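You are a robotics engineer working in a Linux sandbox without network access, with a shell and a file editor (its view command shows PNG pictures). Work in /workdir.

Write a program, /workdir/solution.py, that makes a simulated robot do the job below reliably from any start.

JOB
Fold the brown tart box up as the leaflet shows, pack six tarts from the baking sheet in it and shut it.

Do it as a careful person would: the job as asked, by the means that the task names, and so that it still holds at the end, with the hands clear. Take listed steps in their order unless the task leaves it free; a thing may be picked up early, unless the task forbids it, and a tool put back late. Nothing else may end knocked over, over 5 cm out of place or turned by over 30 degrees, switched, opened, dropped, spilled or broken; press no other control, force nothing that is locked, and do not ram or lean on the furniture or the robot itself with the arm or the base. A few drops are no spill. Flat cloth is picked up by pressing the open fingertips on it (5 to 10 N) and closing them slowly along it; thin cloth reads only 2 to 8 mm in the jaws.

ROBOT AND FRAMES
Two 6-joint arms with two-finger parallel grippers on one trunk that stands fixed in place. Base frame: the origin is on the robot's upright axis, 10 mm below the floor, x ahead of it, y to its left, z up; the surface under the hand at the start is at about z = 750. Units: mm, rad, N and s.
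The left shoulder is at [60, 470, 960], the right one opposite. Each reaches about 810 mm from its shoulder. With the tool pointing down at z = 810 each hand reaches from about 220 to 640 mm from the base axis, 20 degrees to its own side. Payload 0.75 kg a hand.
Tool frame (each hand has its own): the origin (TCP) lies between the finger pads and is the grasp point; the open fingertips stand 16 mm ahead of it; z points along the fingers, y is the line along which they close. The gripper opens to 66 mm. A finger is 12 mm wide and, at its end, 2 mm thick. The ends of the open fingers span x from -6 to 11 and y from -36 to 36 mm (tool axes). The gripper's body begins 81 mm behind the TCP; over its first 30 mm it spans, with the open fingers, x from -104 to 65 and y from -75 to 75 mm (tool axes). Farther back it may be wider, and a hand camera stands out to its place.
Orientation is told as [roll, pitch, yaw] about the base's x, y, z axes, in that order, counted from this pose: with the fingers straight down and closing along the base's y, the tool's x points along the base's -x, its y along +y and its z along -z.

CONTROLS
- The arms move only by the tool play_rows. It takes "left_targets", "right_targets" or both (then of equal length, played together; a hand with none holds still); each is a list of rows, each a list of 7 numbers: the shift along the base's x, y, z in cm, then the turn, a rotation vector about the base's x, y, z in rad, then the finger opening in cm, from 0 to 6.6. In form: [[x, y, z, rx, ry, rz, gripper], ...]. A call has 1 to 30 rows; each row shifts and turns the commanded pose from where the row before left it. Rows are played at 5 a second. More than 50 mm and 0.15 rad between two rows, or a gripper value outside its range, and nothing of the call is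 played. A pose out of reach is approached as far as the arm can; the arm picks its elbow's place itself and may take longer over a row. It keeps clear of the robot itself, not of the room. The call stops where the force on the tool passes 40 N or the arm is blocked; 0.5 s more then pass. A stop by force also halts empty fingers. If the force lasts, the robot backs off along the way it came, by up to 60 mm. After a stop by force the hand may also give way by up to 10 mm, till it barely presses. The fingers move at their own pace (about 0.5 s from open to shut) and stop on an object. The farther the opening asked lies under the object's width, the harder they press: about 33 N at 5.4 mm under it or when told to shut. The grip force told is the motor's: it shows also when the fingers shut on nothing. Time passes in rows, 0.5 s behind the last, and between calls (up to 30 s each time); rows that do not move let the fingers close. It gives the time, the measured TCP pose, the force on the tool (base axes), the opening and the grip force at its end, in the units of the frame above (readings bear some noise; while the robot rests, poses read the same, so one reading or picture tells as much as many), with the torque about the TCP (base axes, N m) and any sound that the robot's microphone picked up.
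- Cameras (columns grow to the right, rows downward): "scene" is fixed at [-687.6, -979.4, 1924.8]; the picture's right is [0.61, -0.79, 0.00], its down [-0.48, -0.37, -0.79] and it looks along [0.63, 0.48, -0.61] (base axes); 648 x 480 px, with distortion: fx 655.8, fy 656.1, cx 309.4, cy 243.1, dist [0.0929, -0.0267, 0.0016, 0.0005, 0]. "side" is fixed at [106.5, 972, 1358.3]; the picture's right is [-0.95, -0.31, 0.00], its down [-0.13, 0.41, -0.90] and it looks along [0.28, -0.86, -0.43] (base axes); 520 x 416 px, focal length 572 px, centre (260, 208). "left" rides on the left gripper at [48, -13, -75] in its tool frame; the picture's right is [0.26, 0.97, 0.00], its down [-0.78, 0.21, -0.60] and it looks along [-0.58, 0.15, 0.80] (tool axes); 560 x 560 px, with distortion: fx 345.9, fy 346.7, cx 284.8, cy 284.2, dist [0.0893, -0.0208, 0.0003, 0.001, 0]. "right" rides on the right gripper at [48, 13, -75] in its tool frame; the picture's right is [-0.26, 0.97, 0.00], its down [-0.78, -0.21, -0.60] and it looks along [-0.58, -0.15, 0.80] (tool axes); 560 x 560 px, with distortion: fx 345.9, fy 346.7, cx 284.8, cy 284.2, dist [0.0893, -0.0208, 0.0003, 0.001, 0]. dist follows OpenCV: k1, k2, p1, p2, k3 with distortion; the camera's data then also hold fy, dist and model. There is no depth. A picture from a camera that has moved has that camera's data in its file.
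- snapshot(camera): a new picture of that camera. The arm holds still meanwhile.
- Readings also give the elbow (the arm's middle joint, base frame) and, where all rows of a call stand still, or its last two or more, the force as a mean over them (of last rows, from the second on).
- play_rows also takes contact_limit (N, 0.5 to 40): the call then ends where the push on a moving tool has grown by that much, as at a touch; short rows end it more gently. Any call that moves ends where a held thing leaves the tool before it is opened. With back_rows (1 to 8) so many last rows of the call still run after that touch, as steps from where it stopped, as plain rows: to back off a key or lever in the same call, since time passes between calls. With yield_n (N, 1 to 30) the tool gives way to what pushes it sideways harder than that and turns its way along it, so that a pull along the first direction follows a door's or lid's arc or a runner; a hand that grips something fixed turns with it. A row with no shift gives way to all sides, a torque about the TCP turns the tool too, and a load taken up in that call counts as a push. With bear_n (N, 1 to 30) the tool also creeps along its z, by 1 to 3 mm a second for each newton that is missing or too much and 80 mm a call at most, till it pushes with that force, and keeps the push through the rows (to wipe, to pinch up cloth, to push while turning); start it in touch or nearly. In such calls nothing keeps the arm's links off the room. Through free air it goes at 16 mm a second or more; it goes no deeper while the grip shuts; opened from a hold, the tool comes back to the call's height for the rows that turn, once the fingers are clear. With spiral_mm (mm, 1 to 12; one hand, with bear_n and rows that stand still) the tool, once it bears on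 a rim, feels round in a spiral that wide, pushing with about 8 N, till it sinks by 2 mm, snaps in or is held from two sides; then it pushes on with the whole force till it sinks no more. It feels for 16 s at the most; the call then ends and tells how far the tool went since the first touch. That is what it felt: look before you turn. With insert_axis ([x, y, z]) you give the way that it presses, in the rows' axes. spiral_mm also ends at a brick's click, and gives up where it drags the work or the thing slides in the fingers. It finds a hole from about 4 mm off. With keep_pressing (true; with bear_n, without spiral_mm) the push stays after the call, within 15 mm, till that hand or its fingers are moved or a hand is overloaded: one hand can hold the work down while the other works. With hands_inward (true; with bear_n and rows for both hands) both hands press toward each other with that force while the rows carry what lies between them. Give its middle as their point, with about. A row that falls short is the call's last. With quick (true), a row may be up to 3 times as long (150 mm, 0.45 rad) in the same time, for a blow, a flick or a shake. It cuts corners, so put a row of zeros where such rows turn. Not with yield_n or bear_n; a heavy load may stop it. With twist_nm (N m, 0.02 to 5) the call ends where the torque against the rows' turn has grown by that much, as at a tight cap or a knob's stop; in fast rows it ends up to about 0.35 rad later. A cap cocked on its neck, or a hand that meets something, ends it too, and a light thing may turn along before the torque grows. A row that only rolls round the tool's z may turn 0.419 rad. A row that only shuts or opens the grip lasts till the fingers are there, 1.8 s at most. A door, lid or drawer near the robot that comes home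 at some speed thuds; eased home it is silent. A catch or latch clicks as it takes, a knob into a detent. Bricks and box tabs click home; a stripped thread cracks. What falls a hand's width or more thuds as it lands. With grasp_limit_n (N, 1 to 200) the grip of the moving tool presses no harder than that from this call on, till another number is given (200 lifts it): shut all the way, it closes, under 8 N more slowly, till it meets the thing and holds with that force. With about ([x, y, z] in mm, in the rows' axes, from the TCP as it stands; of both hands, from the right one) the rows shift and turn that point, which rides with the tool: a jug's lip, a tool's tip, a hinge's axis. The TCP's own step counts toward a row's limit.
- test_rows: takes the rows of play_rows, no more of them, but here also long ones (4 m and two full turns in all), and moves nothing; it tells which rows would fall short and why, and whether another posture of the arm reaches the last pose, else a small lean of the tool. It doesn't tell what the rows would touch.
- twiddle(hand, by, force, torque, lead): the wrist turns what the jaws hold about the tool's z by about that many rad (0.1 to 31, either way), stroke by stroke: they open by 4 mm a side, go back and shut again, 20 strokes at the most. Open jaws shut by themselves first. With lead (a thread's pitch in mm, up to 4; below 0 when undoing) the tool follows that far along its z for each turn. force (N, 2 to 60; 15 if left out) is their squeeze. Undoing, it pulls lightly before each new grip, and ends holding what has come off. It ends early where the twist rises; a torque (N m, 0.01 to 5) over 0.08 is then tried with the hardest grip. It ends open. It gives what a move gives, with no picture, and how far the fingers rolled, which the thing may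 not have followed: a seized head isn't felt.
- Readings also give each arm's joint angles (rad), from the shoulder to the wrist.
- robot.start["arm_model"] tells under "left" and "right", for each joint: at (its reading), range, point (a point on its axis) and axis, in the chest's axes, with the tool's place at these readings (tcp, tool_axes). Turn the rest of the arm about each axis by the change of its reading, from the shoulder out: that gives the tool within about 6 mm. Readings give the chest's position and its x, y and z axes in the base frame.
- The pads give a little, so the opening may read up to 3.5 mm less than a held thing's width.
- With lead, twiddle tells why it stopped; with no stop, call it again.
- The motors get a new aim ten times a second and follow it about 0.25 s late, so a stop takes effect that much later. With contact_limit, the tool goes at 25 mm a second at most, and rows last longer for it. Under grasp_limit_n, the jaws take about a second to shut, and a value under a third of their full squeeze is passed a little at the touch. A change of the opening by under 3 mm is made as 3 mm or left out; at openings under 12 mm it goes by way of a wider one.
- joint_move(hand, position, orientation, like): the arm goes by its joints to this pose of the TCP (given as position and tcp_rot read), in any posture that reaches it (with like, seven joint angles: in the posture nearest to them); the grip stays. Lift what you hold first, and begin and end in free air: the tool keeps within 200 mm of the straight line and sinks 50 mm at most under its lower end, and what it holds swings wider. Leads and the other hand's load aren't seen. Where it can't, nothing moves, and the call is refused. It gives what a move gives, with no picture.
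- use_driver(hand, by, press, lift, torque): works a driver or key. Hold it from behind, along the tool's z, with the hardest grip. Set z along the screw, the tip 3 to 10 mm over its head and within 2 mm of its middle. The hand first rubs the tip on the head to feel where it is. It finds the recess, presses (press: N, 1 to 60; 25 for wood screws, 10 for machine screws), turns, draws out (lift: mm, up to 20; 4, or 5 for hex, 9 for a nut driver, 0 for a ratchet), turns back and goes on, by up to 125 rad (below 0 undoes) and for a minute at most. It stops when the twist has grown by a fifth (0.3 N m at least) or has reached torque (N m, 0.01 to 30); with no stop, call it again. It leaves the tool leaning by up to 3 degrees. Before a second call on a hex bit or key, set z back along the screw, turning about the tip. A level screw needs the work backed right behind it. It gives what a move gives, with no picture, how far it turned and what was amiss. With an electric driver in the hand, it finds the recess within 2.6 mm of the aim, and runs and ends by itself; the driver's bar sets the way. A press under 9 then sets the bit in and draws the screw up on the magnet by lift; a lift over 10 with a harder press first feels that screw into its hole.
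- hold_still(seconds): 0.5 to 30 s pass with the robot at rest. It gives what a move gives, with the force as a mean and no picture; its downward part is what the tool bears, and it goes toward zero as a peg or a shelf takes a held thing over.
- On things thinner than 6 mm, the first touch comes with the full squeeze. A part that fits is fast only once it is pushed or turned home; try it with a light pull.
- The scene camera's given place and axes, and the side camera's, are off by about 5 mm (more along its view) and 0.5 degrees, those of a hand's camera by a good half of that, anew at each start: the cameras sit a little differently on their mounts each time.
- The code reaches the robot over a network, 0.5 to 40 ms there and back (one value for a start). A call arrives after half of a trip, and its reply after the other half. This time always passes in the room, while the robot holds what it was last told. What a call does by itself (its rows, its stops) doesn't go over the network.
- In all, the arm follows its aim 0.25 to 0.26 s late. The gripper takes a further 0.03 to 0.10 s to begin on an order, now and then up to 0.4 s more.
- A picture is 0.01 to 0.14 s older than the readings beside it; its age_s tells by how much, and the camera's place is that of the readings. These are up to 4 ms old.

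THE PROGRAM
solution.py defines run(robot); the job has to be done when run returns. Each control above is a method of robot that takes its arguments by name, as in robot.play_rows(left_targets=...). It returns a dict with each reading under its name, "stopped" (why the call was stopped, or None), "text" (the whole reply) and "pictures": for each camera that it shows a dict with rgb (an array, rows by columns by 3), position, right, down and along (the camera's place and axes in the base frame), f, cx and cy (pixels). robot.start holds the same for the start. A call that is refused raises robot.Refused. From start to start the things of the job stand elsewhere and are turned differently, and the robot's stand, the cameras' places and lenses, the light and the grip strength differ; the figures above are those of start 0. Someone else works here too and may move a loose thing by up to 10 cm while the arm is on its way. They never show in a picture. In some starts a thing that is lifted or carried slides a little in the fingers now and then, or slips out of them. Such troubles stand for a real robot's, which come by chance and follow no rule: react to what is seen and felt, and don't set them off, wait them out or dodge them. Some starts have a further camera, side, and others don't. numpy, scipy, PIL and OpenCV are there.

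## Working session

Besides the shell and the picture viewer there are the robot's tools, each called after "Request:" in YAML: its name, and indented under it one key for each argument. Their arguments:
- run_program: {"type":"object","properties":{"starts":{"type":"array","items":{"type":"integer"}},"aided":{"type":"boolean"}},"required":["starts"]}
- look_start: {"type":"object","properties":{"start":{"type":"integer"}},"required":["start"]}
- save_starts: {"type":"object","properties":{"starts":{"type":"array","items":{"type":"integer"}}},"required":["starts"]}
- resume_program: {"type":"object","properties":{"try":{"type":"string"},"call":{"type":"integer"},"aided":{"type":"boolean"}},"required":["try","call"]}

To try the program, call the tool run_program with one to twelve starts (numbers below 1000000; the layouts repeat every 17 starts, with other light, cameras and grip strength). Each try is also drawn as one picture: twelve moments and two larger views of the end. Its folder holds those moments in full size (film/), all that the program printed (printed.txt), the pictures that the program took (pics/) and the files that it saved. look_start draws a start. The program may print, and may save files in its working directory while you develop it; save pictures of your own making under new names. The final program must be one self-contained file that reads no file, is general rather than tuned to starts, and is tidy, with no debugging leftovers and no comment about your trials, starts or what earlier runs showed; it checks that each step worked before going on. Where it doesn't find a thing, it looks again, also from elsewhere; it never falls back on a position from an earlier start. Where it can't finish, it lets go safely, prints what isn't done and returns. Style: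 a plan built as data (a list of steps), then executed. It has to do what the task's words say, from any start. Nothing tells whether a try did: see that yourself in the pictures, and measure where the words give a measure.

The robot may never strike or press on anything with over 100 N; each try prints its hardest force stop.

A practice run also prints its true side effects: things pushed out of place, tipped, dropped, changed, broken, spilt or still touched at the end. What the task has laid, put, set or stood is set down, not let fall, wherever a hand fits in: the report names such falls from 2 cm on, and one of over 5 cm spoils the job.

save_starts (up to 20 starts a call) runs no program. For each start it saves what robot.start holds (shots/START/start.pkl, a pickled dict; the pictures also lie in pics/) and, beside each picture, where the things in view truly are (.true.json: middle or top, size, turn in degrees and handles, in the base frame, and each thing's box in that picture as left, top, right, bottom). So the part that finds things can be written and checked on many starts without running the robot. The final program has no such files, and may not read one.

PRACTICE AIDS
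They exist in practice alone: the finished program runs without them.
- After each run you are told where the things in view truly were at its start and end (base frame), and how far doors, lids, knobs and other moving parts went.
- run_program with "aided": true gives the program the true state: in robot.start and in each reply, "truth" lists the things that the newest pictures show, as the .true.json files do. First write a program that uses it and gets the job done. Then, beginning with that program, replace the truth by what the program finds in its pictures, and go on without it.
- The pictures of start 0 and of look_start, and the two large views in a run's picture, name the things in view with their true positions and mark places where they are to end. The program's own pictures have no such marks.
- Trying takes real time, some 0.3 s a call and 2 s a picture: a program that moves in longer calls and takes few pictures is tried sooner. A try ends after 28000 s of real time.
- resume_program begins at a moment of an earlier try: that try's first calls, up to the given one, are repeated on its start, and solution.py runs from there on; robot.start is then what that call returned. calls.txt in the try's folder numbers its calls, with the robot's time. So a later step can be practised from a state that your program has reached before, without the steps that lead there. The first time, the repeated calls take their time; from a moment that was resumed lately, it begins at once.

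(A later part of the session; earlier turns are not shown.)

```bash
cd /workdir; cat src/a_arm.py src/z_dev.py dev/r2.py dev/e17.py
```

```text
import contextlib
import copy
import itertools
import re
from dataclasses import dataclass, field, replace

import cv2
import numpy as np
from scipy.optimize import least_squares
from scipy.spatial.distance import cdist
from scipy.spatial.transform import Rotation

X, Y, Z = np.eye(3)
DOWN = np.diag([-1.0, 1.0, -1.0])
HANDS = ("left", "right")


class Failed(Exception):
    """A step could not be done."""


class Stopped(Exception):
    """The robot ended a move early."""


class Unreachable(Exception):
    """No posture of the arm gives the pose."""


def vec(*values):
    return np.array(values, float)


def cos(degrees):
    return np.cos(np.radians(degrees))


def sin(degrees):
    return np.sin(np.radians(degrees))


def heading(degrees):
    return vec(cos(degrees), sin(degrees), 0)


def spin(rotation_vector):
    return cv2.Rodrigues(np.asarray(rotation_vector, float))[0]


def turn(axis, degrees):
    return spin(np.radians(degrees) * axis)


def rotation_vector(matrix):
    return Rotation.from_matrix(matrix).as_rotvec()


def unit(vectors):
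    return vectors / np.linalg.norm(vectors, axis=-1, keepdims=True)


def camera_axes(picture):
    return Rotation.from_matrix(np.c_[picture["right"], picture["down"], picture["along"]]).as_matrix()


def tool(yaw, tilt=0.0, toward=0.0):
    """Tool axes: the hand camera looks toward `yaw`; the fingers lean by `tilt` to point toward `toward`."""
    return turn(heading(toward - 90), tilt) @ turn(Z, yaw) @ DOWN


@dataclass
class Pose:
    """The point between the fingertips, the tool axes, the opening, and a force to bear with at `lever` along y."""
    p: np.ndarray
    R: np.ndarray
    gap: float
    force: np.ndarray = field(default_factory=lambda: np.zeros(3))
    lever: float = 0.0

    def moved(self, way, **changes):
        return replace(self, p=self.p + way, **changes)

    def up(self, height, **changes):
        return self.moved(height * Z, force=np.zeros(3), **changes)

    def back(self, distance):
        return self.moved(-distance * self.R[:, 2])

    def fingertips(self):
        return self.p + np.outer((-0.5, 0.5), self.gap * self.R[:, 1])


# ---------------------------------------------------------------- the arms

UPPER_ARM, FOREARM, WRIST_TO_TCP, TCP_TO_TIPS = vec(59.55, 0, 300), 300.0, 199.8, 16.0
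JOINT_RANGE = np.array([[-3.05, 3.05], [-1.81, 1.22], [0.04, 3.1], [-3.05, 3.05], [-1.83, 2.19], [-3.05, 3.05]])
JOINT_STIFFNESS = vec(65, 330, 300, 15, 55, 15)
JOINT_FRICTION = vec(3.5, 12, 7, 15, 6, 15) / 1000
USUAL_POSTURE = vec(0, 0, 1, 0, 1, 0)
ROBOT_FRONT, ROBOT_DECK = 174.0, 850.0


class Arm:
    """Kinematics of one arm, with its calibration and a model of its sag and friction."""

    def __init__(self, name):
        self.name = name
        self.side = 1.0 if name == "right" else -1.0
        self.shoulder = vec(60, -470 * self.side, 960)
        self.errors = np.zeros(15)
        self.offsets, self.shift = self.errors[:6], self.errors[6:9]
        self.direction, self.travel, self.trim = np.zeros(6), np.zeros(6), 0.0
        self.lag = np.c_[np.zeros(6), vec(0, 0.003, 0.002, 0.04, 0.02, 0), -JOINT_FRICTION, np.zeros(6)]
        spreads = ((0, 0), (0.002, 0.001), (0.004, 0.002), (0.03, 0.01), (0.02, 0.005), (0, 0))
        self.lag_covariance = np.array([np.diag([0.006, sag, 0.004, load]) ** 2 for sag, load in spreads])

    def links(self, q):
        """Points on the six joint axes, the axes, the TCP and the tool axes."""
        waist = spin(self.side * q[0] * Z)
        upper = waist @ spin(q[1] * Y)
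        fore = upper @ spin(q[2] * Y)
        rolled = fore @ spin(self.side * q[3] * Z)
        R = rolled @ spin(q[4] * Y) @ spin(self.side * q[5] * Z)
        elbow = self.shoulder + upper @ UPPER_ARM
        wrist = elbow + FOREARM * fore[:, 2]
        points = np.array([self.shoulder, self.shoulder, elbow, wrist, wrist, wrist])
        axes = np.array([self.side * Z, waist[:, 1], waist[:, 1], self.side * fore[:, 2], rolled[:, 1],
                         self.side * R[:, 2]])
        return points, axes, wrist + WRIST_TO_TCP * R[:, 2], R

    def joints(self, tcp, R, near):
        wrist = tcp - WRIST_TO_TCP * R[:, 2] - self.shoulder
        upper, crank = np.linalg.norm(UPPER_ARM), np.arctan2(UPPER_ARM[0], UPPER_ARM[2])
        cosine = (wrist @ wrist - upper ** 2 - FOREARM ** 2) / (2 * upper * FOREARM)
        if abs(cosine) > 1:
            raise Unreachable
        bend, waist = np.arccos(cosine), np.arctan2(wrist[1], wrist[0])
        shoulder = (np.arctan2(np.hypot(wrist[0], wrist[1]), wrist[2]) - crank
                    - np.arctan2(FOREARM * np.sin(bend), upper + FOREARM * cosine))
        M = (spin(waist * Z) @ spin((shoulder + bend + crank) * Y)).T @ R
        options = []
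        for flip in (1, -1):
            q = vec(self.side * waist, shoulder, bend + crank,
                    self.side * np.arctan2(flip * M[1, 2], flip * M[0, 2]), flip * np.arccos(np.clip(M[2, 2], -1, 1)),
                    self.side * np.arctan2(flip * M[2, 1], -flip * M[2, 0]))
            if (q > JOINT_RANGE[:, 0]).all() and (q < JOINT_RANGE[:, 1]).all():
                options.append(q)
        if not options:
            raise Unreachable
        return min(options, key=lambda q: np.abs(q - near) @ [1, 1, 1, 2, 1, 1])

    def solve(self, pose, near):
        """The joint readings at which the fingertips truly stand at the pose."""
        return self.joints(pose.p - TCP_TO_TIPS * pose.R[:, 2] - self.shift, pose.R, near) - self.offsets

    def ease(self, q):
        """Roughly how many mm the hand may still move before it is out of reach or the wrist has to flip."""
        q = q + self.offsets
        stretch = np.linalg.norm(self.links(q)[0][3] - self.shoulder)
        return min(2 * (598 - stretch), stretch - 215, 200 * (abs(q[4]) - 0.2),
                   200 * (q - JOINT_RANGE[:, 0]).min() - 10, 200 * (JOINT_RANGE[:, 1] - q).min() - 10)

    def tips(self, q=None):
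        _, _, tcp, R = self.links((self.q if q is None else q) + self.offsets)
        return Pose(tcp + self.shift + TCP_TO_TIPS * R[:, 2], R, self.gap)

    def camera(self, q, errors=None):
        """The hand camera's true place and axes, given the errors of the joints, the shoulder and the mount."""
        errors = self.errors if errors is None else errors
        _, _, tcp, R = self.links(q + errors[:6])
        return tcp + errors[6:9] + R @ (self.mount[0] + errors[9:12]), R @ spin(errors[12:]) @ self.mount[1]

    def find_mount(self, picture):
        _, _, tcp, R = self.links(self.q)
        self.mount = (picture["position"] - tcp) @ R, R.T @ camera_axes(picture)

    def read(self, reply):
        q = np.array(reply[self.name + "_joint angles"])[[0, 1, 3, 4, 5, 6]]
        points, axes, tcp, _ = self.links(q)
        jacobian = np.cross(axes, tcp - points)[:3].T
        finer = np.linalg.lstsq(jacobian, reply[self.name + "_position"] - tcp, rcond=0.05)[0]
        self.q = q + np.r_[np.clip(finer, -0.001, 0.001), 0, 0, 0]
        self.gap = reply[self.name + "_finger_gap"]
        self.grip = reply[self.name + "_gripper_force"]
        self.force = np.array(reply[self.name + "_ft_force"])

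    def lag_terms(self, q, direction):
        points, axes, _, R = self.links(q)
        shoulder, elbow, wrist = points[1:4]
        centres = np.array([0.3 * shoulder + 0.7 * elbow, 0.65 * elbow + 0.35 * wrist, 0.17 * elbow + 0.83 * wrist,
                            wrist + R @ vec(0, 0, 47), wrist + R @ vec(10, 0, 105)])
        carried = np.triu(np.ones((6, 5)), -1) * vec(0.79, 0.32, 0.41, 0.115, 0.59)
        arms = carried @ centres - carried.sum(1)[:, None] * points
        weight = 9.81e-3 * (arms[:, 0] * axes[:, 1] - arms[:, 1] * axes[:, 0])
        return np.c_[np.ones(6), weight, direction, direction * (np.abs(weight) - [0, 6, 3, 0, 0, 0])]

    def command(self, q, pose):
        """The TCP pose to ask for, so that the soft joints come to q and bear with the pose's force."""
        step, self.planned = q - self.planned, q
        self.travel = np.where(step * self.direction >= 0, self.travel, 0) + np.abs(step)
        self.direction = np.clip(self.direction + step / 0.002, -1, 1)
        direction = self.direction.copy()
        if pose.force[2] < -3:
            direction[1] = 0.6 + 0.4 * direction[1]
        points, axes, tcp, R = self.links(q)
        torque = np.cross(axes, tcp + R @ vec(0, pose.lever, TCP_TO_TIPS) - points) @ pose.force * (1 + self.trim) / 1000
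        self.asked = q - (self.lag_terms(q, direction) * self.lag).sum(1) + torque / JOINT_STIFFNESS
        return self.links(self.asked)[2:]

    def lose_track(self):
        """Reckon the commanded pose from the readings, as at the start or after a stop."""
        self.planned, self.goal, self.anchored, self.direction = self.q, self.tips(), False, np.zeros(6)
        self.aim = self.command(self.q, self.goal)

    def regulate(self):
        """Trim a firm press by what the motors tell, so that it is neither too slight nor near the force stop."""
        press = -self.goal.force[2]
        change = min(max(press - self.force[2], 0), max(29, press + 6) - np.linalg.norm(self.force))
        self.trim = np.clip(self.trim + change / press, -0.5, 0.4) if press > 15 else 0.0

    def learn(self):
        """Refine sag and friction from where a move through free air has come to rest."""
        for j, terms in enumerate(self.lag_terms(self.q, self.direction)):
            miss = self.q[j] - self.asked[j] - self.lag[j] @ terms
            if self.travel[j] > 0.03 and abs(miss) < 0.08:
                spread = self.lag_covariance[j] @ terms
                gain = spread / (terms @ spread + 0.002 ** 2)
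                self.lag[j] += gain * miss
                self.lag_covariance[j] -= np.outer(gain, spread)

    def line(self, start, goal, q, speed):
        """Joint postures and poses, one for each row, along the straight way from start to goal."""
        swing = rotation_vector(goal.R @ start.R.T)
        rows = int(max(np.linalg.norm(goal.p - start.p), 100 * np.linalg.norm(swing), abs(goal.gap - start.gap) / 2,
                       np.linalg.norm(goal.force - start.force)) / speed) + 1
        path = []
        for t in np.arange(1, rows + 1) / rows:
            pose = Pose(start.p + t * (goal.p - start.p), spin(t * swing) @ start.R, start.gap + t * (goal.gap - start.gap),
                        start.force + t * (goal.force - start.force), start.lever + t * (goal.lever - start.lever))
            before, q = q, self.solve(pose, q)
            parts = int(np.abs(q - before).max() / 0.15) + 1
            path += [(before + (q - before) * (k + 1) / parts, pose) for k in range(parts)]
        return path


class Mover:
    """Plays paths on the robot and keeps track of what each arm was last told."""

    def __init__(self, robot):
        self.robot = robot
        self.arms, self.clicks = {name: Arm(name) for name in HANDS}, 0
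        self.take(robot.start)
        for arm in self.arms.values():
            arm.lose_track()

    def take(self, reply):
        self.reply = reply
        self.clicks += sum(line.count("click") for line in reply["text"].splitlines() if line.startswith("heard"))
        for arm in self.arms.values():
            arm.read(reply)

    def anchor(self, arm):
        """Make the commanded pose a known one, a little above where the hand is in free air."""
        tcp, R = arm.links(arm.q)[2:]
        with contextlib.suppress(self.robot.Refused):
            self.take(self.robot.joint_move(hand=arm.name, position=(tcp + 15 * Z).tolist(),
                                            orientation=Rotation.from_matrix(R @ DOWN).as_euler("xyz").tolist(),
                                            like=np.insert(arm.q, 2, 0).tolist()))
            arm.aim, arm.planned, arm.goal, arm.anchored = (tcp + 15 * Z, R), arm.q, arm.tips(), True

    def play(self, arm, path, holding=False, **options):
        """Play the path; unless something is being carried, go on where the robot merely misses a thing in the jaws."""
        rows, places = [], []
        for place, (q, pose) in enumerate(path):
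            aim = arm.command(q, pose)
            shift, swing = aim[0] - arm.aim[0], rotation_vector(aim[1] @ arm.aim[1].T)
            parts = int(max(np.linalg.norm(shift) / 48, np.linalg.norm(swing) / 0.145)) + 1
            rows += [np.r_[shift / 10 / parts, swing / parts, np.clip(pose.gap, 0, 66) / 10].tolist()] * parts
            places += [place] * parts
            arm.aim, arm.goal = aim, pose
        for first in range(0, len(rows), 30):
            self.take(self.robot.play_rows(**{arm.name + "_targets": rows[first:first + 30]}, **options))
            reason = self.reply["stopped"] or ("the arm fell short" if "out of reach" in self.reply["text"] else "")
            if reason:
                for each in self.arms.values():
                    each.lose_track()
                if holding or "left the tool" not in reason:
                    raise Stopped(reason)
                row = re.search(r"in row (\d+)", self.reply["text"])
                done = min(first + (int(row.group(1)) if row else 30), len(rows))
                rest = path[places[done - 1]:]
                return self.play(arm, arm.line(arm.goal, rest[0][1], arm.q, 5) + rest[1:], **options)
        arm.regulate()

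    def glide(self, arm, *poses, speed=6, **options):
        """Go through the poses in straight lines, by `speed` mm a row."""
        path, start = [(arm.planned, None)], arm.goal
        for pose in poses:
            path += arm.line(start, pose, path[-1][0], speed)
            start = pose
        self.play(arm, path[1:], **options)

    def swing(self, arm, route, pose):
        """Go through free air along the postures of the route, the last of which gives the pose."""
        postures = route[:1]
        for q in route[1:]:
            way = np.linalg.norm(arm.tips(q).p - arm.tips(postures[-1]).p)
            postures += list(np.linspace(postures[-1], q, int(max(np.abs(q - postures[-1]).max() / 0.13, way / 35)) + 2))[1:]
        postures.insert(-1, 0.3 * postures[-2] + 0.7 * postures[-1])
        self.play(arm, [(q, pose) for q in postures[1:]])
        arm.learn()


# ---------------------------------------------------------------- DEV ONLY
import os, pickle, time, traceback, builtins
np.set_printoptions(precision=1, suppress=True, linewidth=200)
def short(n):
    if not n.startswith('brown'): return n
    return n[15:].replace('left','far').replace('right','near').replace('lid ','') or 'floor'
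def abbr(k): return {'front wall':'c1','wall top':'c2','inner wall':'c3','back wall':'c4'}.get(k) or (''.join(w[0] for w in k.split()).upper() if ' ' in k else k)
class Logger:
    def __init__(s,robot):
        s._r=robot; s.start=robot.start; s.Refused=robot.Refused; s._f=open('log.pkl','wb'); s.n=0; s.truth={}; s.old={}; s._put('start',{},robot.start)
    def _put(s,name,kw,o):
        for t in o.get('truth',[]): s.truth[short(t['name'])]=t
        s.tarts=[t for t in o.get('truth',[]) if t['name']=='tart']
        for l in o['text'].split('\n') if name not in ('start','snapshot') else []:
            if l and not l.startswith(('left_','right_','clock','chest','right joints','left joints','stops so')): dbg(f'#{s.n} TEXT',l[:130])
        e={k:v for k,v in o.items() if k not in('pictures','text')}
        e['pictures']={c:{**p,'rgb':cv2.imencode('.jpg',p['rgb'],[1,97,cv2.IMWRITE_JPEG_SAMPLING_FACTOR,cv2.IMWRITE_JPEG_SAMPLING_FACTOR_444])[1]} for c,p in o.get('pictures',{}).items()}
        pickle.dump((name,kw,e),s._f); s._f.flush()
    def __getattr__(s,name):
        def f(**kw):
            s.n+=1
            o=getattr(s._r,name)(**kw); s._put(name,kw,o); return o
        return f
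    def state(s):
        if 'floor' not in s.truth: return ''
        b=s.truth['floor']; now={k:round(t['now']) for k,t in s.truth.items() if 'now' in t}; now['box']=(*map(int,b['centre'][:2]),round((b['yaw'])%360-180))+((b['tilt'],) if b['tilt'] else ()); old=s.old; s.old=now
        return ' '.join(f"{abbr(k)}={v}".replace(' ','') for k,v in now.items() if old.get(k,0)!=v)
_dbg=open('dbg.txt','w')
def dbg(*a): _dbg.write(' '.join(map(str,a))+'\n'); _dbg.flush()
def true_box(T,z):
    b=T['floor']; box=Box(vec(*b['centre'][:2],z),b['yaw']%360-180)
    for k in PANELS: box.angles[k]=T.get(k,{}).get('now',0.0)
    return box
_det=open('det.txt','w')
_dbg0=dbg
def det(*a): _det.write(' '.join(map(str,a))+'\n'); _det.flush()
def dbg(*a): _dbg0(*a); det(*a)
def _off(s,box):
    if 'floor' not in s.robot.truth: return ''
    B=true_box(s.robot.truth,box.origin[2]); return f"off {B.local(box.origin)[:2].round()} {box.yaw-B.yaw:.0f}"
def _report(s,box,views,creases):
    T=s.robot.truth; tr=lambda k:T.get(k,{}).get('now',0.0); s.robot.state()
    dbg(f'#{s.robot.n} look',box.origin[:2].round(),round(box.yaw),'%.0f/%.0f'%agreement(box,views),s.off(box),*[f"{abbr(k)}={box.angles[k]:.0f}"+(f"({tr(k):.0f})" if T else '') for k in CREASES if k in creases or T and abs(box.angles[k]-tr(k))>6])
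def _show(s,a,move,felt):
    n=s.number; t=a.tips(); R=turn(Z,s.box.yaw)
    if move.poses or move.gap is not None: det(f"   #{s.robot.n} {a.name[0]}{n}",s.box.local(t.p).round(),'e',felt.miss.round(),'z',np.sort(felt.fingertips[-1][:,2]),'F',(a.force@R).round(),f'g {a.gap:.0f}/{a.goal.gap:.0f} {a.grip:.0f}',s.robot.state(),*(['O',felt.offset] if any(move.heed) else []))
Folder.off,Folder.report,Folder.show=_off,_report,_show
def save_state(m,k):
    pickle.dump(dict(n=m.robot.n,k=k,next=PLAN[min(k,len(PLAN)-1)].name,box=(m.box.origin,m.box.yaw,m.box.angles),room={a:np.float16(b) if a[:4]=='from' else b for a,b in vars(m.room).items() if a!='grid'},
      arms={h:(a.errors,a.lag,a.lag_covariance) for h,a in m.arms.items()},truth=m.robot.truth),open(f'state{k}.pkl','wb'))
def load_state(m,S):
    m.box=Box(*S['box']); m.room=Room(S['room']['level']); vars(m.room).update({a:np.float32(b) if a[:4]=='from' else b for a,b in S['room'].items()})
    for h,a in m.arms.items(): a.errors[:],a.lag,a.lag_covariance=S['arms'][h]
def dev_run(robot,last=99):
    import glob
    first=0; L=Logger(robot); S=None
    if robot.start['clock']>1:
        key=np.r_[robot.start['left_position'],robot.start['right_position'],robot.start['clock']]
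        d,f=min((np.abs(np.load(f)-key)@[1,1,1,1,1,1,.01],f) for f in glob.glob('/workdir/runs/*/key*.npy'))
        S=pickle.load(open(f.replace('key','state').replace('npy','pkl'),'rb')); first=S['k']; L.n=S['n']; L.truth={**S['truth'],**L.truth}; dbg('resumed',f[14:],round(d,1)); pickle.dump(S,open('first.pkl','wb')); pickle.dump(S,open('state1.pkl','wb'))
    m=WORKER(L); t0=time.time(); c0=time.process_time()
    if S:
        load_state(m,S)
        if 'next' in S: first=[s.name for s in PLAN].index(S['next'])
        elif first>14: first+=1
        if first>15: m.lock(LOCKED_TRAY)
        if first>22: m.empty=False
    for k,step in list(enumerate(PLAN))[first:last+1]:
        dbg(f'-- {k} {step.name} #{L.n} t={m.reply["clock"]:.0f}')
        try: step.action(m,*step.details)
        except Failed as e: dbg('FAILED',e); break
        save_state(m,k+1); np.save(f'key{k+1}.npy',np.r_[m.reply['left_position'],m.reply['right_position'],m.reply['clock']])
    dbg(f'end #{L.n} t={m.reply["clock"]:.0f} real {time.time()-t0:.0f} cpu {time.process_time()-c0:.0f}')
def _rt(s,tarts):
    o=''
    if s.robot.tarts:
        B=true_box(s.robot.truth,s.robot.truth['floor']['foot_top_z'][0])
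        o=' '.join('(%.0f,%.0f,%.0f%s)'%(*B.local(np.array(t['centre'])),f",T{t['tilt']}" if t['tilt'] else '') for t in s.robot.tarts if within_walls(B.local(np.array(t['centre'])))>0 or t['tilt'])
    dbg(f'#{s.robot.n} tarts',len(tarts)); det('   in',*[s.box.local(t)[:2].round() for t in tarts],'|',*[f'{x*100:.0f}' for x in SCORES],'| true',o)
Packer.report_tarts=_rt
WORKER=Packer
def run(robot): dev_run(robot)

def run(robot):
    L=Logger(robot); m=Packer(L); m.survey(); save_state(m,1); a=m.right; m.number=0
    for name,sq,yaw,inside,step in (('far side',11,0,8,1.5),('near side',11,0,12.5,1.5),('flap',11,14,12,1.5),('near wing',7,0,19,1.5)):
        try:
            m.prepare(lambda an:fold_face(an,name,174,57))
            P=PANELS[name]; S=Stroke(P.crease,P.outward,P.length,0,57,steepest=37,press=25)
            ax=S.axes; S.axes=lambda t:ax(t)@turn(Z,yaw)
            mv=S.picking(174); mv=mv[:-4]; d=inside-S.inside; S.inside=inside
            mv=[replace(x,poses=[p.moved(-d*S.out) for p in x.poses]) for x in mv]
            pairs=np.array(S.lifting(174)); g=S.inside+S.length-14
            mv[-1]=jaws('right',g,sq,0.5)
            felt=Felt(np.zeros(3)); seen={None:True}
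            for x in mv:
                if x.when not in seen: seen[x.when]=x.when(felt)
                if seen[x.when]: m.do(x,felt)
            def st():
                t=m.box.local(a.tips().fingertips())-felt.offset*Z-vec(*P.crease,0); t=t[np.argsort(t@S.out)]; an=L.truth[name]['now']
                F=a.force@turn(Z,m.box.yaw); tilt=np.degrees(np.arcsin((t[1,2]-t[0,2])/a.gap))
                return f"\n~a{an:.1f} t{tilt:.1f} h{(t[1,2]-1.5-P.length*sin(an))/cos(an)+1.5:.1f} g{a.gap:.1f} {a.grip:.0f} F{F@S.out:.0f},{F[2]:.0f}"
            o=['~',name,sq,yaw,inside,st()]
            for an in np.r_[6,np.arange(9,38,step)]:
                m.do(Move('right',[replace(S.pinched(an,np.interp(an,*pairs.T),9),gap=g)],15,sq),felt); o.append(st())
                if a.grip<2: break
            det(*o)
            for x in S.release([(an,np.interp(an,*pairs.T))]): m.do(x,felt)
            m.look({name:20})
        except (Stopped,Failed,Unreachable) as e: det('~!!',e); m.back_off(); m.look({})
```

```bash
cd /workdir; cat src/b_box.py src/e_bench.py; diff /tmp/src_069/f_folds.py src/f_folds.py | head -150
```

```text
# ---------------------------------------------------------------- the box

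CARD = 3.0


@dataclass
class Panel:
    """A face of the flat blank: the face it hangs on, a point of that crease, the way out from it, its outline."""
    parent: str
    crease: tuple
    outward: float
    outline: list

    @property
    def length(self):
        return max((np.array(self.outline) - self.crease) @ heading(self.outward)[:2])


def mirrored(points):
    return [(-x, y) for x, y in reversed(points)]


def blank():
    """The faces in the box's frame: x toward the far side, y toward the front, origin under the floor's middle."""
    def both(half):
        return half + mirrored(half)

    panels = {
        "floor": Panel("", (0, 0), 0, both([(106.4, -81.6), (106.4, 81.6)])),
        "front wall": Panel("floor", (0, 81.6), 90, both([(108, 81.6), (108, 132.7)])),
        "wall top": Panel("front wall", (0, 132.7), 90, both([(104.2, 132.7), (103.8, 139.4)])),
        "inner wall": Panel("wall top", (0, 139.4), 90, both([(103.8, 139.4), (101.1, 186.8)])),
        "back wall": Panel("floor", (0, -81.6), -90, both([(106.5, -132.6), (106.5, -81.6)])),
        "lid": Panel("back wall", (0, -132.6), -90, both([(102.2, -285.6), (102.2, -132.6)])),
        "flap": Panel("lid", (0, -285.6), -90, both([(85.6, -328), (97.3, -285.6)])),
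    }
    for name, sign in (("far", 1), ("near", -1)):
        def place(points):
            return points if sign > 0 else mirrored(points)

        ear = [(109.5, 78.2), (155.6, 78.2), (155.6, 116.5), (145.8, 136.1), (109.5, 136.1)]
        wing = [(102.2, -278.8), (145, -262), (145, -186), (136, -168.3), (125.2, -152.3), (112.9, -141.4), (102.2, -138.4)]
        side = [(106.4, -78.2), (157.6, -78.2), (157.6, 78.2), (106.4, 78.2)]
        panels[name + " side"] = Panel("floor", (106.4 * sign, 20 - 20 * sign), 90 - 90 * sign, place(side))
        panels[name + " front ear"] = Panel(name + " side", (106.4 * sign, 78.2), 90, place(ear))
        panels[name + " back ear"] = Panel(name + " side", (106.4 * sign, -78.2), -90,
                                           place([(x, -y) for x, y in reversed(ear)]))
        panels[name + " wing"] = Panel("lid", (102.2 * sign, -224), 90 - 90 * sign, place(wing))
    return panels


PANELS = blank()
SIDES, WINGS = ("far side", "near side"), ("far wing", "near wing")
EARS = ("far front ear", "near front ear", "far back ear", "near back ear")
LOCKED_TRAY = dict.fromkeys((*SIDES, *EARS[:2], "front wall", "wall top", "inner wall"), 90.0)
BEARING_POINTS = np.array([(x * side, y, 0) for x, y in ((100, 75), (100, -75), (30, -210)) for side in (-1, 1)])


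@dataclass
class Box:
    """Where the box is, and how far each crease is folded, in degrees."""
    origin: np.ndarray
    yaw: float
    angles: dict = field(default_factory=lambda: dict.fromkeys(PANELS, 0.0))

    def folded(self, folds):
        return replace(self, angles={**self.angles, **folds})

    def bent(self, locked):
        """The creases that may stand at any angle; folding a side bends its ears a little."""
        return [name for name, panel in PANELS.items() if name not in locked
                and (self.angles[name] > 5 or name in EARS and self.angles[panel.parent] > 60)]

    def place(self, pose):
        """The pose, given in the box's frame, in the base frame."""
        R = turn(Z, self.yaw)
        return replace(pose, p=self.origin + R @ pose.p, R=R @ pose.R, force=R @ pose.force)

    def local(self, point):
        return (point - self.origin) @ turn(Z, self.yaw)

    def frames(self):
        """For each face, the rotation and shift that take its flat coordinates to the base frame."""
        frames = {"floor": (turn(Z, self.yaw), self.origin)}
        for name, panel in PANELS.items():
            if panel.parent:
                R, t = frames[panel.parent]
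                fold, pivot = turn(heading(panel.outward - 90), self.angles[name]), vec(*panel.crease, CARD / 2)
                frames[name] = (R @ fold, t + R @ (pivot - fold @ pivot))
        return frames

    def hinges(self, frames):
        """A point on each crease, and its axis."""
        hinges = [(frames[panel.parent], panel) for panel in PANELS.values() if panel.parent]
        return (np.array([t + R @ vec(*panel.crease, CARD / 2) for (R, t), panel in hinges]),
                np.array([R @ heading(panel.outward - 90) for (R, _), panel in hinges]))

    def corners(self):
        return {name: t + np.array(PANELS[name].outline) @ R[:, :2].T for name, (R, t) in self.frames().items()}

    def cloud(self):
        """Points spread over the edges and the diagonals of all faces."""
        return np.concatenate([np.linspace(a, b, int(np.linalg.norm(b - a) / 35) + 1, endpoint=False)
                               for corners in self.corners().values() for a, b in itertools.combinations(corners, 2)]
                              + list(self.corners().values()))

    def card_behind(self, eye, points):
        """How far beyond each point the line of sight first meets card."""
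        nearest = np.full(len(points), np.inf)
        for name, (R, t) in self.frames().items():
            start, way = (eye - t) @ R, (points - eye) @ R
            corners = np.array(PANELS[name].outline)
            normals = (np.roll(corners, -1, 0) - corners) @ [[0, -1], [1, 0]]
            for level in (0, CARD):
                share = (level - start[2]) / way[:, 2]
                inside = (normals @ (start[:2] + share[:, None] * way[:, :2]).T
                          <= (normals * corners).sum(1)[:, None]).all(0)
                nearest = np.where(inside & (share > 0), np.minimum(nearest, share), nearest)
        return (nearest - 1) * np.linalg.norm(points - eye, axis=1)


# ---------------------------------------------------------------- moving among things

def block(*spans):
    return np.array(list(itertools.product(*(np.linspace(a, b, int((b - a) / 40) + 2) for a, b in spans))))


HAND_BODY = np.r_[block((-30, 30), (-75, 75), (-151, -97)), block((-106, -40), (-22, 22), (-151, -104)),
                  block((40, 65), (-25, 25), (-111, -84)), block((-30, 30), (-32, 32), (-246, -190))]


def hand_points(pose):
    return pose.p + np.r_[HAND_BODY, finger(pose.gap, 1, step=36), finger(pose.gap, -1, step=36)] @ pose.R.T


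def aimed(place, target, yaw):
    """An open hand at the place whose camera has the target in clear view."""
    way = unit(target - 50 * heading(yaw) - place)
    return Pose(place, tool(yaw, np.degrees(np.arccos(-way[2])), np.degrees(np.arctan2(way[1], way[0]))), 66)


class Bench(Mover):
    """The robot at its table: it knows the room and the box, and finds ways clear of them."""

    def __init__(self, robot):
        super().__init__(robot)
        self.left, self.right = self.arms["left"], self.arms["right"]
        self.room, self.box, self.first_views = Room(745.0), None, {}
        for arm in self.arms.values():
            picture = self.robot.snapshot(camera=arm.name)["pictures"][arm.name]
            arm.find_mount(picture)
            self.first_views[arm.name] = View(picture, arm)
            self.anchor(arm)

    def other(self, arm):
        return self.left if arm is self.right else self.right

    def clearance(self, arm, q, gap, over_sheet=SHEET_HEIGHT):
        """How far the hand is from the things on the table and from the robot's own deck."""
        _, _, tcp, R = arm.links(q)
        as_read = hand_points(Pose(tcp + TCP_TO_TIPS * R[:, 2], R, gap))
        return min(self.room.clearance(hand_points(replace(arm.tips(q), gap=gap)), over_sheet),
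                   np.maximum(as_read[:, 0] - ROBOT_FRONT, as_read[:, 2] - ROBOT_DECK).min(),
                   np.maximum(np.hypot(*(as_read - arm.shoulder).T[:2]) - 105, as_read[:, 2] - 1030).min())

    def free_air(self, arm, q):
        points = hand_points(arm.tips(q))
        gaps = [self.clearance(arm, q, arm.gap), points[:, 2].min() - self.room.level - 10,
                cdist(points, hand_points(self.other(arm).tips())).min() - 20]
        if self.box:
            card = self.box.cloud()
            gaps.append(np.maximum(cdist(points[:, :2], card[:, :2]) - 20, points[:, 2:] - card[:, 2]).min())
        return min(gaps)

    def travel(self, arm, pose, near=USUAL_POSTURE):
        """Go to the pose by the joints, with the arm raised on the way as far as is needed."""
        if not arm.anchored:
            self.anchor(arm)
        start, goal = arm.planned, arm.solve(pose, near)
        wanted = min(25, self.free_air(arm, start), self.free_air(arm, goal)) - 3
        routes = []
        for lift in (0, 0.1, 0.2, 0.35, 0.5):
            raised = [np.clip(q - lift * vec(0, 1, 0.3, 0, 0, 0), *JOINT_RANGE.T) for q in (start, goal)] if lift else []
            route = [start, *raised, goal]
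            room = min(self.free_air(arm, q) for a, b in zip(route, route[1:])
                       for q in np.linspace(a, b, int(np.abs(b - a) @ [12, 12, 10, 4, 4, 2]) + 2))
            routes.append((room, -lift, route))
            if room >= wanted:
                break
        self.swing(arm, max(routes)[2], pose)

    def park(self, arm):
        pose = Pose(vec(300, -400 * arm.side, self.room.level + 260), tool(20 * arm.side), 66)
        if np.linalg.norm(arm.goal.p - pose.p) > 40:
            self.travel(arm, pose)

    def back_off(self):
        """Let go, and lift both hands clear of whatever they are at."""
        for _, arm in itertools.product(range(4), (self.right, self.left)):
            here = arm.tips()
            if here.p[2] < self.room.level + 170:
                eased = here.up(4, gap=min(arm.gap + 8, 66))
                clear = eased.back(45).up(15)
                with contextlib.suppress(Stopped, Unreachable):
                    self.glide(arm, eased, clear, clear.up(max(self.room.level + 190 - clear.p[2], 0)), speed=10, grasp_limit_n=200)

    def picture(self, arm):
        self.take(self.robot.hold_still(seconds=0.5))
        return View(self.robot.snapshot(camera=arm.name)["pictures"][arm.name], arm)

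    def views_from(self, arm, poses):
        for pose in poses:
            try:
                self.travel(arm, pose)
                yield self.picture(arm)
            except Stopped:
                self.back_off()

    def foreseen(self, arm, pose):
        """The edges of the box that the camera would have in view from the pose."""
        view = copy.copy(self.first_views[arm.name])
        view.eye, view.axes = arm.camera(arm.solve(pose, USUAL_POSTURE))
        return view.edges(self.box, 1)

    def comfortable(self, arm, pose):
        try:
            q = arm.solve(pose, USUAL_POSTURE)
        except Unreachable:
            return False
        return arm.ease(q) > 10 and self.free_air(arm, q) > 20

    # ------------------------------------------------------------ the first look round

    def overviews(self, arm):
        places = {"right": ((230, -250, 0), (330, -520, 80), (240, -480, 0), (370, -90, -90), (260, -60, 10)),
                  "left": ((330, 420, -70), (250, 300, 0), (270, 100, 0), (400, 120, 50))}
        return [Pose(vec(x, y, self.room.level + 290), tool(yaw), 66) for x, y, yaw in places[arm.name]]

    def calibration_poses(self, arm, count):
        """Poses as unlike each other as can be, from which much of the blank's outline is seen."""
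        options = []
        for x, y, height, yaw in itertools.product((250, 340, 430), range(-550, 351, 100), (130, 250), range(-135, 136, 45)):
            place = vec(x, y, self.room.level + height)
            along = np.clip(0.6 * self.box.local(place)[1], -200, 90)
            pose = aimed(place, self.box.origin + along * heading(self.box.yaw + 90), yaw)
            if pose.R[2, 2] < -cos(48) and self.comfortable(arm, pose):
                q = arm.solve(pose, USUAL_POSTURE)
                if abs(q[3]) < 1.6 and abs(q[5]) < 2.2 and looseness(self.foreseen(arm, pose).slope).trace() < 2.5:
                    options.append((q * [3, 1.5, 1.5, 1.5, 1.5, 1], pose))
        chosen = options[:1]
        while len(chosen) < min(count, len(options)):
            chosen.append(max(options, key=lambda option: min(np.linalg.norm(option[0] - q) for q, _ in chosen)))
        return [pose for _, pose in sorted(chosen, key=lambda option: option[0][5])]

    def find_blank(self, views):
        """The best of the places at which the pictures may show the flat blank."""
        places = [(merit(place, [view]), place) for view in views
                  for place in likely_places(Box(vec(350, -200, self.room.level), 0), view) if sight_blank(view, place)]
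        if not places:
            raise Failed("the flat box is not to be seen")
        return max(places, key=lambda place: place[0])[1]

    def survey(self):
        """Look round, and once more if the pictures do not agree, as when a thing has been moved meanwhile."""
        with contextlib.suppress(Failed):
            return self.look_round()
        self.look_round()

    def look_round(self):
        """Find the blank, calibrate both arms on its outline, and map the table."""
        views, sightings, self.box = [], [], None
        for arm in (self.right, self.left):
            self.park(self.other(arm))
            first = list(self.views_from(arm, self.overviews(arm)))
            self.box = self.box or self.find_blank(first)
            for view in itertools.chain(first, self.views_from(arm, self.calibration_poses(arm, 9))):
                views.append(view)
                if sighting := sight_blank(view, self.box):
                    sightings.append(sighting)
                    self.box, _ = calibrate(self.arms, self.box, sightings)
        for reach in (12, 4):
            sightings = [sighting for view in views if (sighting := sight_blank(view, self.box, reach))]
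            self.box, misfits = calibrate(self.arms, self.box, sightings)
        dbg('survey', self.box.origin, round(self.box.yaw, 1), [sum(s.view.arm is a for s in sightings) for a in (self.right, self.left)], np.sort(misfits)[-4:])  # DEV
        if min(sum(each.view.arm is arm for each in sightings) for arm in self.arms.values()) < 6 or misfits.max() > 15:
            raise Failed("the pictures of the flat box do not agree")
        for view in views:
            view.eye, view.axes = view.arm.camera(view.q)
        room = Room(self.box.origin[2])
        room.chart(views, self.box)
        self.room = room
5,6c5,6
< TOE_IN, START_TILT, MOST_TILT, SLIDING = 5.5, -3.0, 45.0, 60.0
< PRESS, FIRM_PRESS, SETTING_TIME = 20.0, 27.0, 3.0
---
> TOE_IN, START_TILT, FLAT, SLIDING = 5.5, -3.0, 7.0, 60.0
> OPEN, PRESS, FIRM_PRESS, SETTING_TIME = 65.5, 20.0, 24.0, 3.0
8a9
> CORRECTING, TOUCHING = (-1, -1, 0), (0, 0, 1)
13,14c14
<     """A hand goes through poses in the box's frame by `speed` mm a row, or finds its own way if that is 0.
<     It then waits for `dwell` s; with `glance`, the folds as they are by then, it checks the box's place."""
---
>     """What one hand does next."""
16,17c16,17
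<     poses: list
<     speed: float = 0
---
>     poses: list                 # in the box's frame
>     speed: float = 0            # mm a row; at 0 the hand finds its own way
19,21c19,23
<     dwell: float = 0
<     glance: dict = None
<     when: callable = None
---
>     dwell: float = 0            # seconds to wait afterwards
>     gap: float = None           # only the jaws move, to this opening
>     glance: dict = None         # check the box's place afterwards, with the folds as they are by then
>     heed: tuple = (0, 0, 0)     # how the later poses follow what the hand is off its last one
>     when: callable = None       # a condition on what the hand has felt
26,29c28,33
<     """How far a hand is off its last pose, its opening, and how many clicks have been heard."""
<     miss: np.ndarray
<     gap: float
<     clicks: int
---
>     """What a hand has felt in its moves so far, in the box's frame."""
>     offset: np.ndarray
>     miss: np.ndarray = None
>     fingertips: tuple = ()
>     gap: float = 0
>     clicks: int = 0
33c37
<     """Moves that are done only if what their first hand has felt by then meets the condition."""
---
>     """Moves that are done only if the condition is met when the first of them is due."""
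37,38c41,53
< def jaws(hand, pose, gap, squeeze=200, dwell=0):
<     return Move(hand, [replace(pose, gap=gap)] * 2, 40, squeeze, dwell)
---
> def as_long_as(condition, groups):
>     """Groups of moves; the condition is checked anew before each."""
>     return [move for group in groups for move in provided(lambda felt: condition(felt), *group)]
> 
> 
> def on_table(felt):
>     """Whether the lower fingertip still stands on the table, with the other one over the card."""
>     lower, upper = np.sort(np.array(felt.fingertips)[..., 2]).T
>     return upper[-1] - lower[-1] > (3.2 if lower[-1] > lower.min() + 0.4 else 1.6)
> 
> 
> def jaws(hand, gap, squeeze=200, dwell=0):
>     return Move(hand, [], 40, squeeze, dwell, gap)
56a72
> @dataclass
58,64c74,89
<     """One finger bears on the card inside a crease; the other takes the face's edge up and over as the hand leans in.
<     With `knee` (its length, its fold now, the most that the face bends against it) a short face lies between them."""
< 
<     def __init__(self, crease, outward, length, start, inside, knee=(0, 0, 0)):
<         self.crease, self.outward, self.length, self.start, self.knee = vec(*crease, 0), outward, length, start, knee
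<         self.inside, self.most_inside = 0, inside
<         out, self.height = np.maximum(self.edge(start, 0), (-length, 0))
---
>     """One finger bears on the card inside a crease; the other takes the face's edge up and over as the hand leans in."""
>     crease: tuple
>     outward: float
>     length: float
>     start: float                # the face's fold now
>     inside: float               # how far inside the crease the finger bears, if the jaws open so wide
>     knee: tuple = (0, 0, 0)     # a short face in between: its length, its fold, the most that the face bends against it
>     overhang: float = 0         # room for what stands up beyond the face's edge
>     steepest: float = 45        # the hand's greatest tilt
>     farthest: float = 180       # the greatest fold that the pushing finger may feel
>     press: float = PRESS
> 
>     def __post_init__(self):
>         self.crease, self.out = vec(*self.crease, 0), heading(self.outward)
>         inside, self.inside = self.inside, 0
>         out, self.height = np.maximum(self.edge(self.start, 0), (-self.length, 0))
67c92,95
<         self.inside = min(inside, 65.5 - self.outside)
---
>         self.inside = min(inside, OPEN - self.outside)
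> 
>     def axes(self, tilt):
>         return tool((self.outward + 90) % 180, tilt, self.outward)
89,93c117,120
<     def pose(self, tilt, gap, press=0.0, squeeze=0.0, leaning=1.0):
<         out = heading(self.outward)
<         tip = self.crease - self.inside * out + (CARD - 0.3 + 2 * sin(max(tilt, 0))) * Z
<         pose = by_finger(tip, tool((self.outward + 90) % 180, tilt, self.outward), gap, out)
<         return replace(pose, gap=gap - squeeze, force=-press * (Z + 0.15 * (leaning > 0) * out), lever=leaning * pose.lever)
---
>     def pose(self, tilt, gap, press=0.0, slack=0.0, leaning=1.0):
>         tip = self.crease - self.inside * self.out + (CARD - 0.3 + 2 * sin(max(tilt, 0))) * Z
>         pose = by_finger(tip, self.axes(tilt), gap, self.out)
>         return replace(pose, gap=gap - slack, force=-press * (Z + 0.15 * (leaning > 0) * self.out), lever=leaning * pose.lever)
95c122
<     def following(self, pairs, press=PRESS):
---
>     def following(self, pairs, press):
98c125
<     def lifting(self):
---
>     def lifting(self, goal):
101,102c128,129
<         while pairs[-1][0] - pairs[-1][1] < SLIDING:
<             angle = pairs[-1][0] + 6
---
>         while pairs[-1][0] < min(goal, pairs[-1][1] + SLIDING):
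>             angle = min(pairs[-1][0] + 6, goal)
104c131
<             if tilt > MOST_TILT:
---
>             if tilt > self.steepest:
118c145
<             tilt = leaning + min(1, (angle - first) / min(30, goal - first)) * (min(tilt, MOST_TILT) - leaning)
---
>             tilt = leaning + min(1, (angle - first) / min(30, goal - first)) * (min(tilt, self.steepest) - leaning)
125c152
<     def descent(self, overhang=0.0):
---
>     def descent(self):
128c155
<         wide = down.moved((self.under + overhang - (66 - gap) / 2 * (self.start > 45)) * heading(self.outward),
---
>         wide = down.moved((self.under + self.overhang - (66 - gap) / 2 * (self.start > 45)) * self.out,
132c159
<                 Move("right", [down.up(2), down, replace(down, force=-6 * Z)], 3)]
---
>                 Move("right", [down.up(2), down, replace(down, force=-6 * Z)], 3, heed=TOUCHING)]
136,138c163,166
<         room = (self.inside - 2.4) * cos(tilt) if self.inside > 4 else slack
<         press = np.interp(tilt, (14, 28, MOST_TILT), (FIRM_PRESS if self.start < 12 else PRESS, PRESS - 2, PRESS - 4))
<         return self.pose(tilt, self.gap(angle, tilt), press, min(room, slack * np.clip((SLIDING - angle + tilt) / 25, 0, 1)), leaning)
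---
>         room = (self.inside - 2.4) * cos(tilt) if self.inside > 4 and self.start >= FLAT else slack
>         press = np.interp(tilt, (14, 28, 45), (FIRM_PRESS if self.start < 12 else self.press, self.press - 2, self.press - 4))
>         slack *= np.clip((SLIDING - angle + tilt) / 25, 0, 1)
>         return self.pose(tilt, self.gap(angle, tilt), press, min(room, slack), leaning)
```

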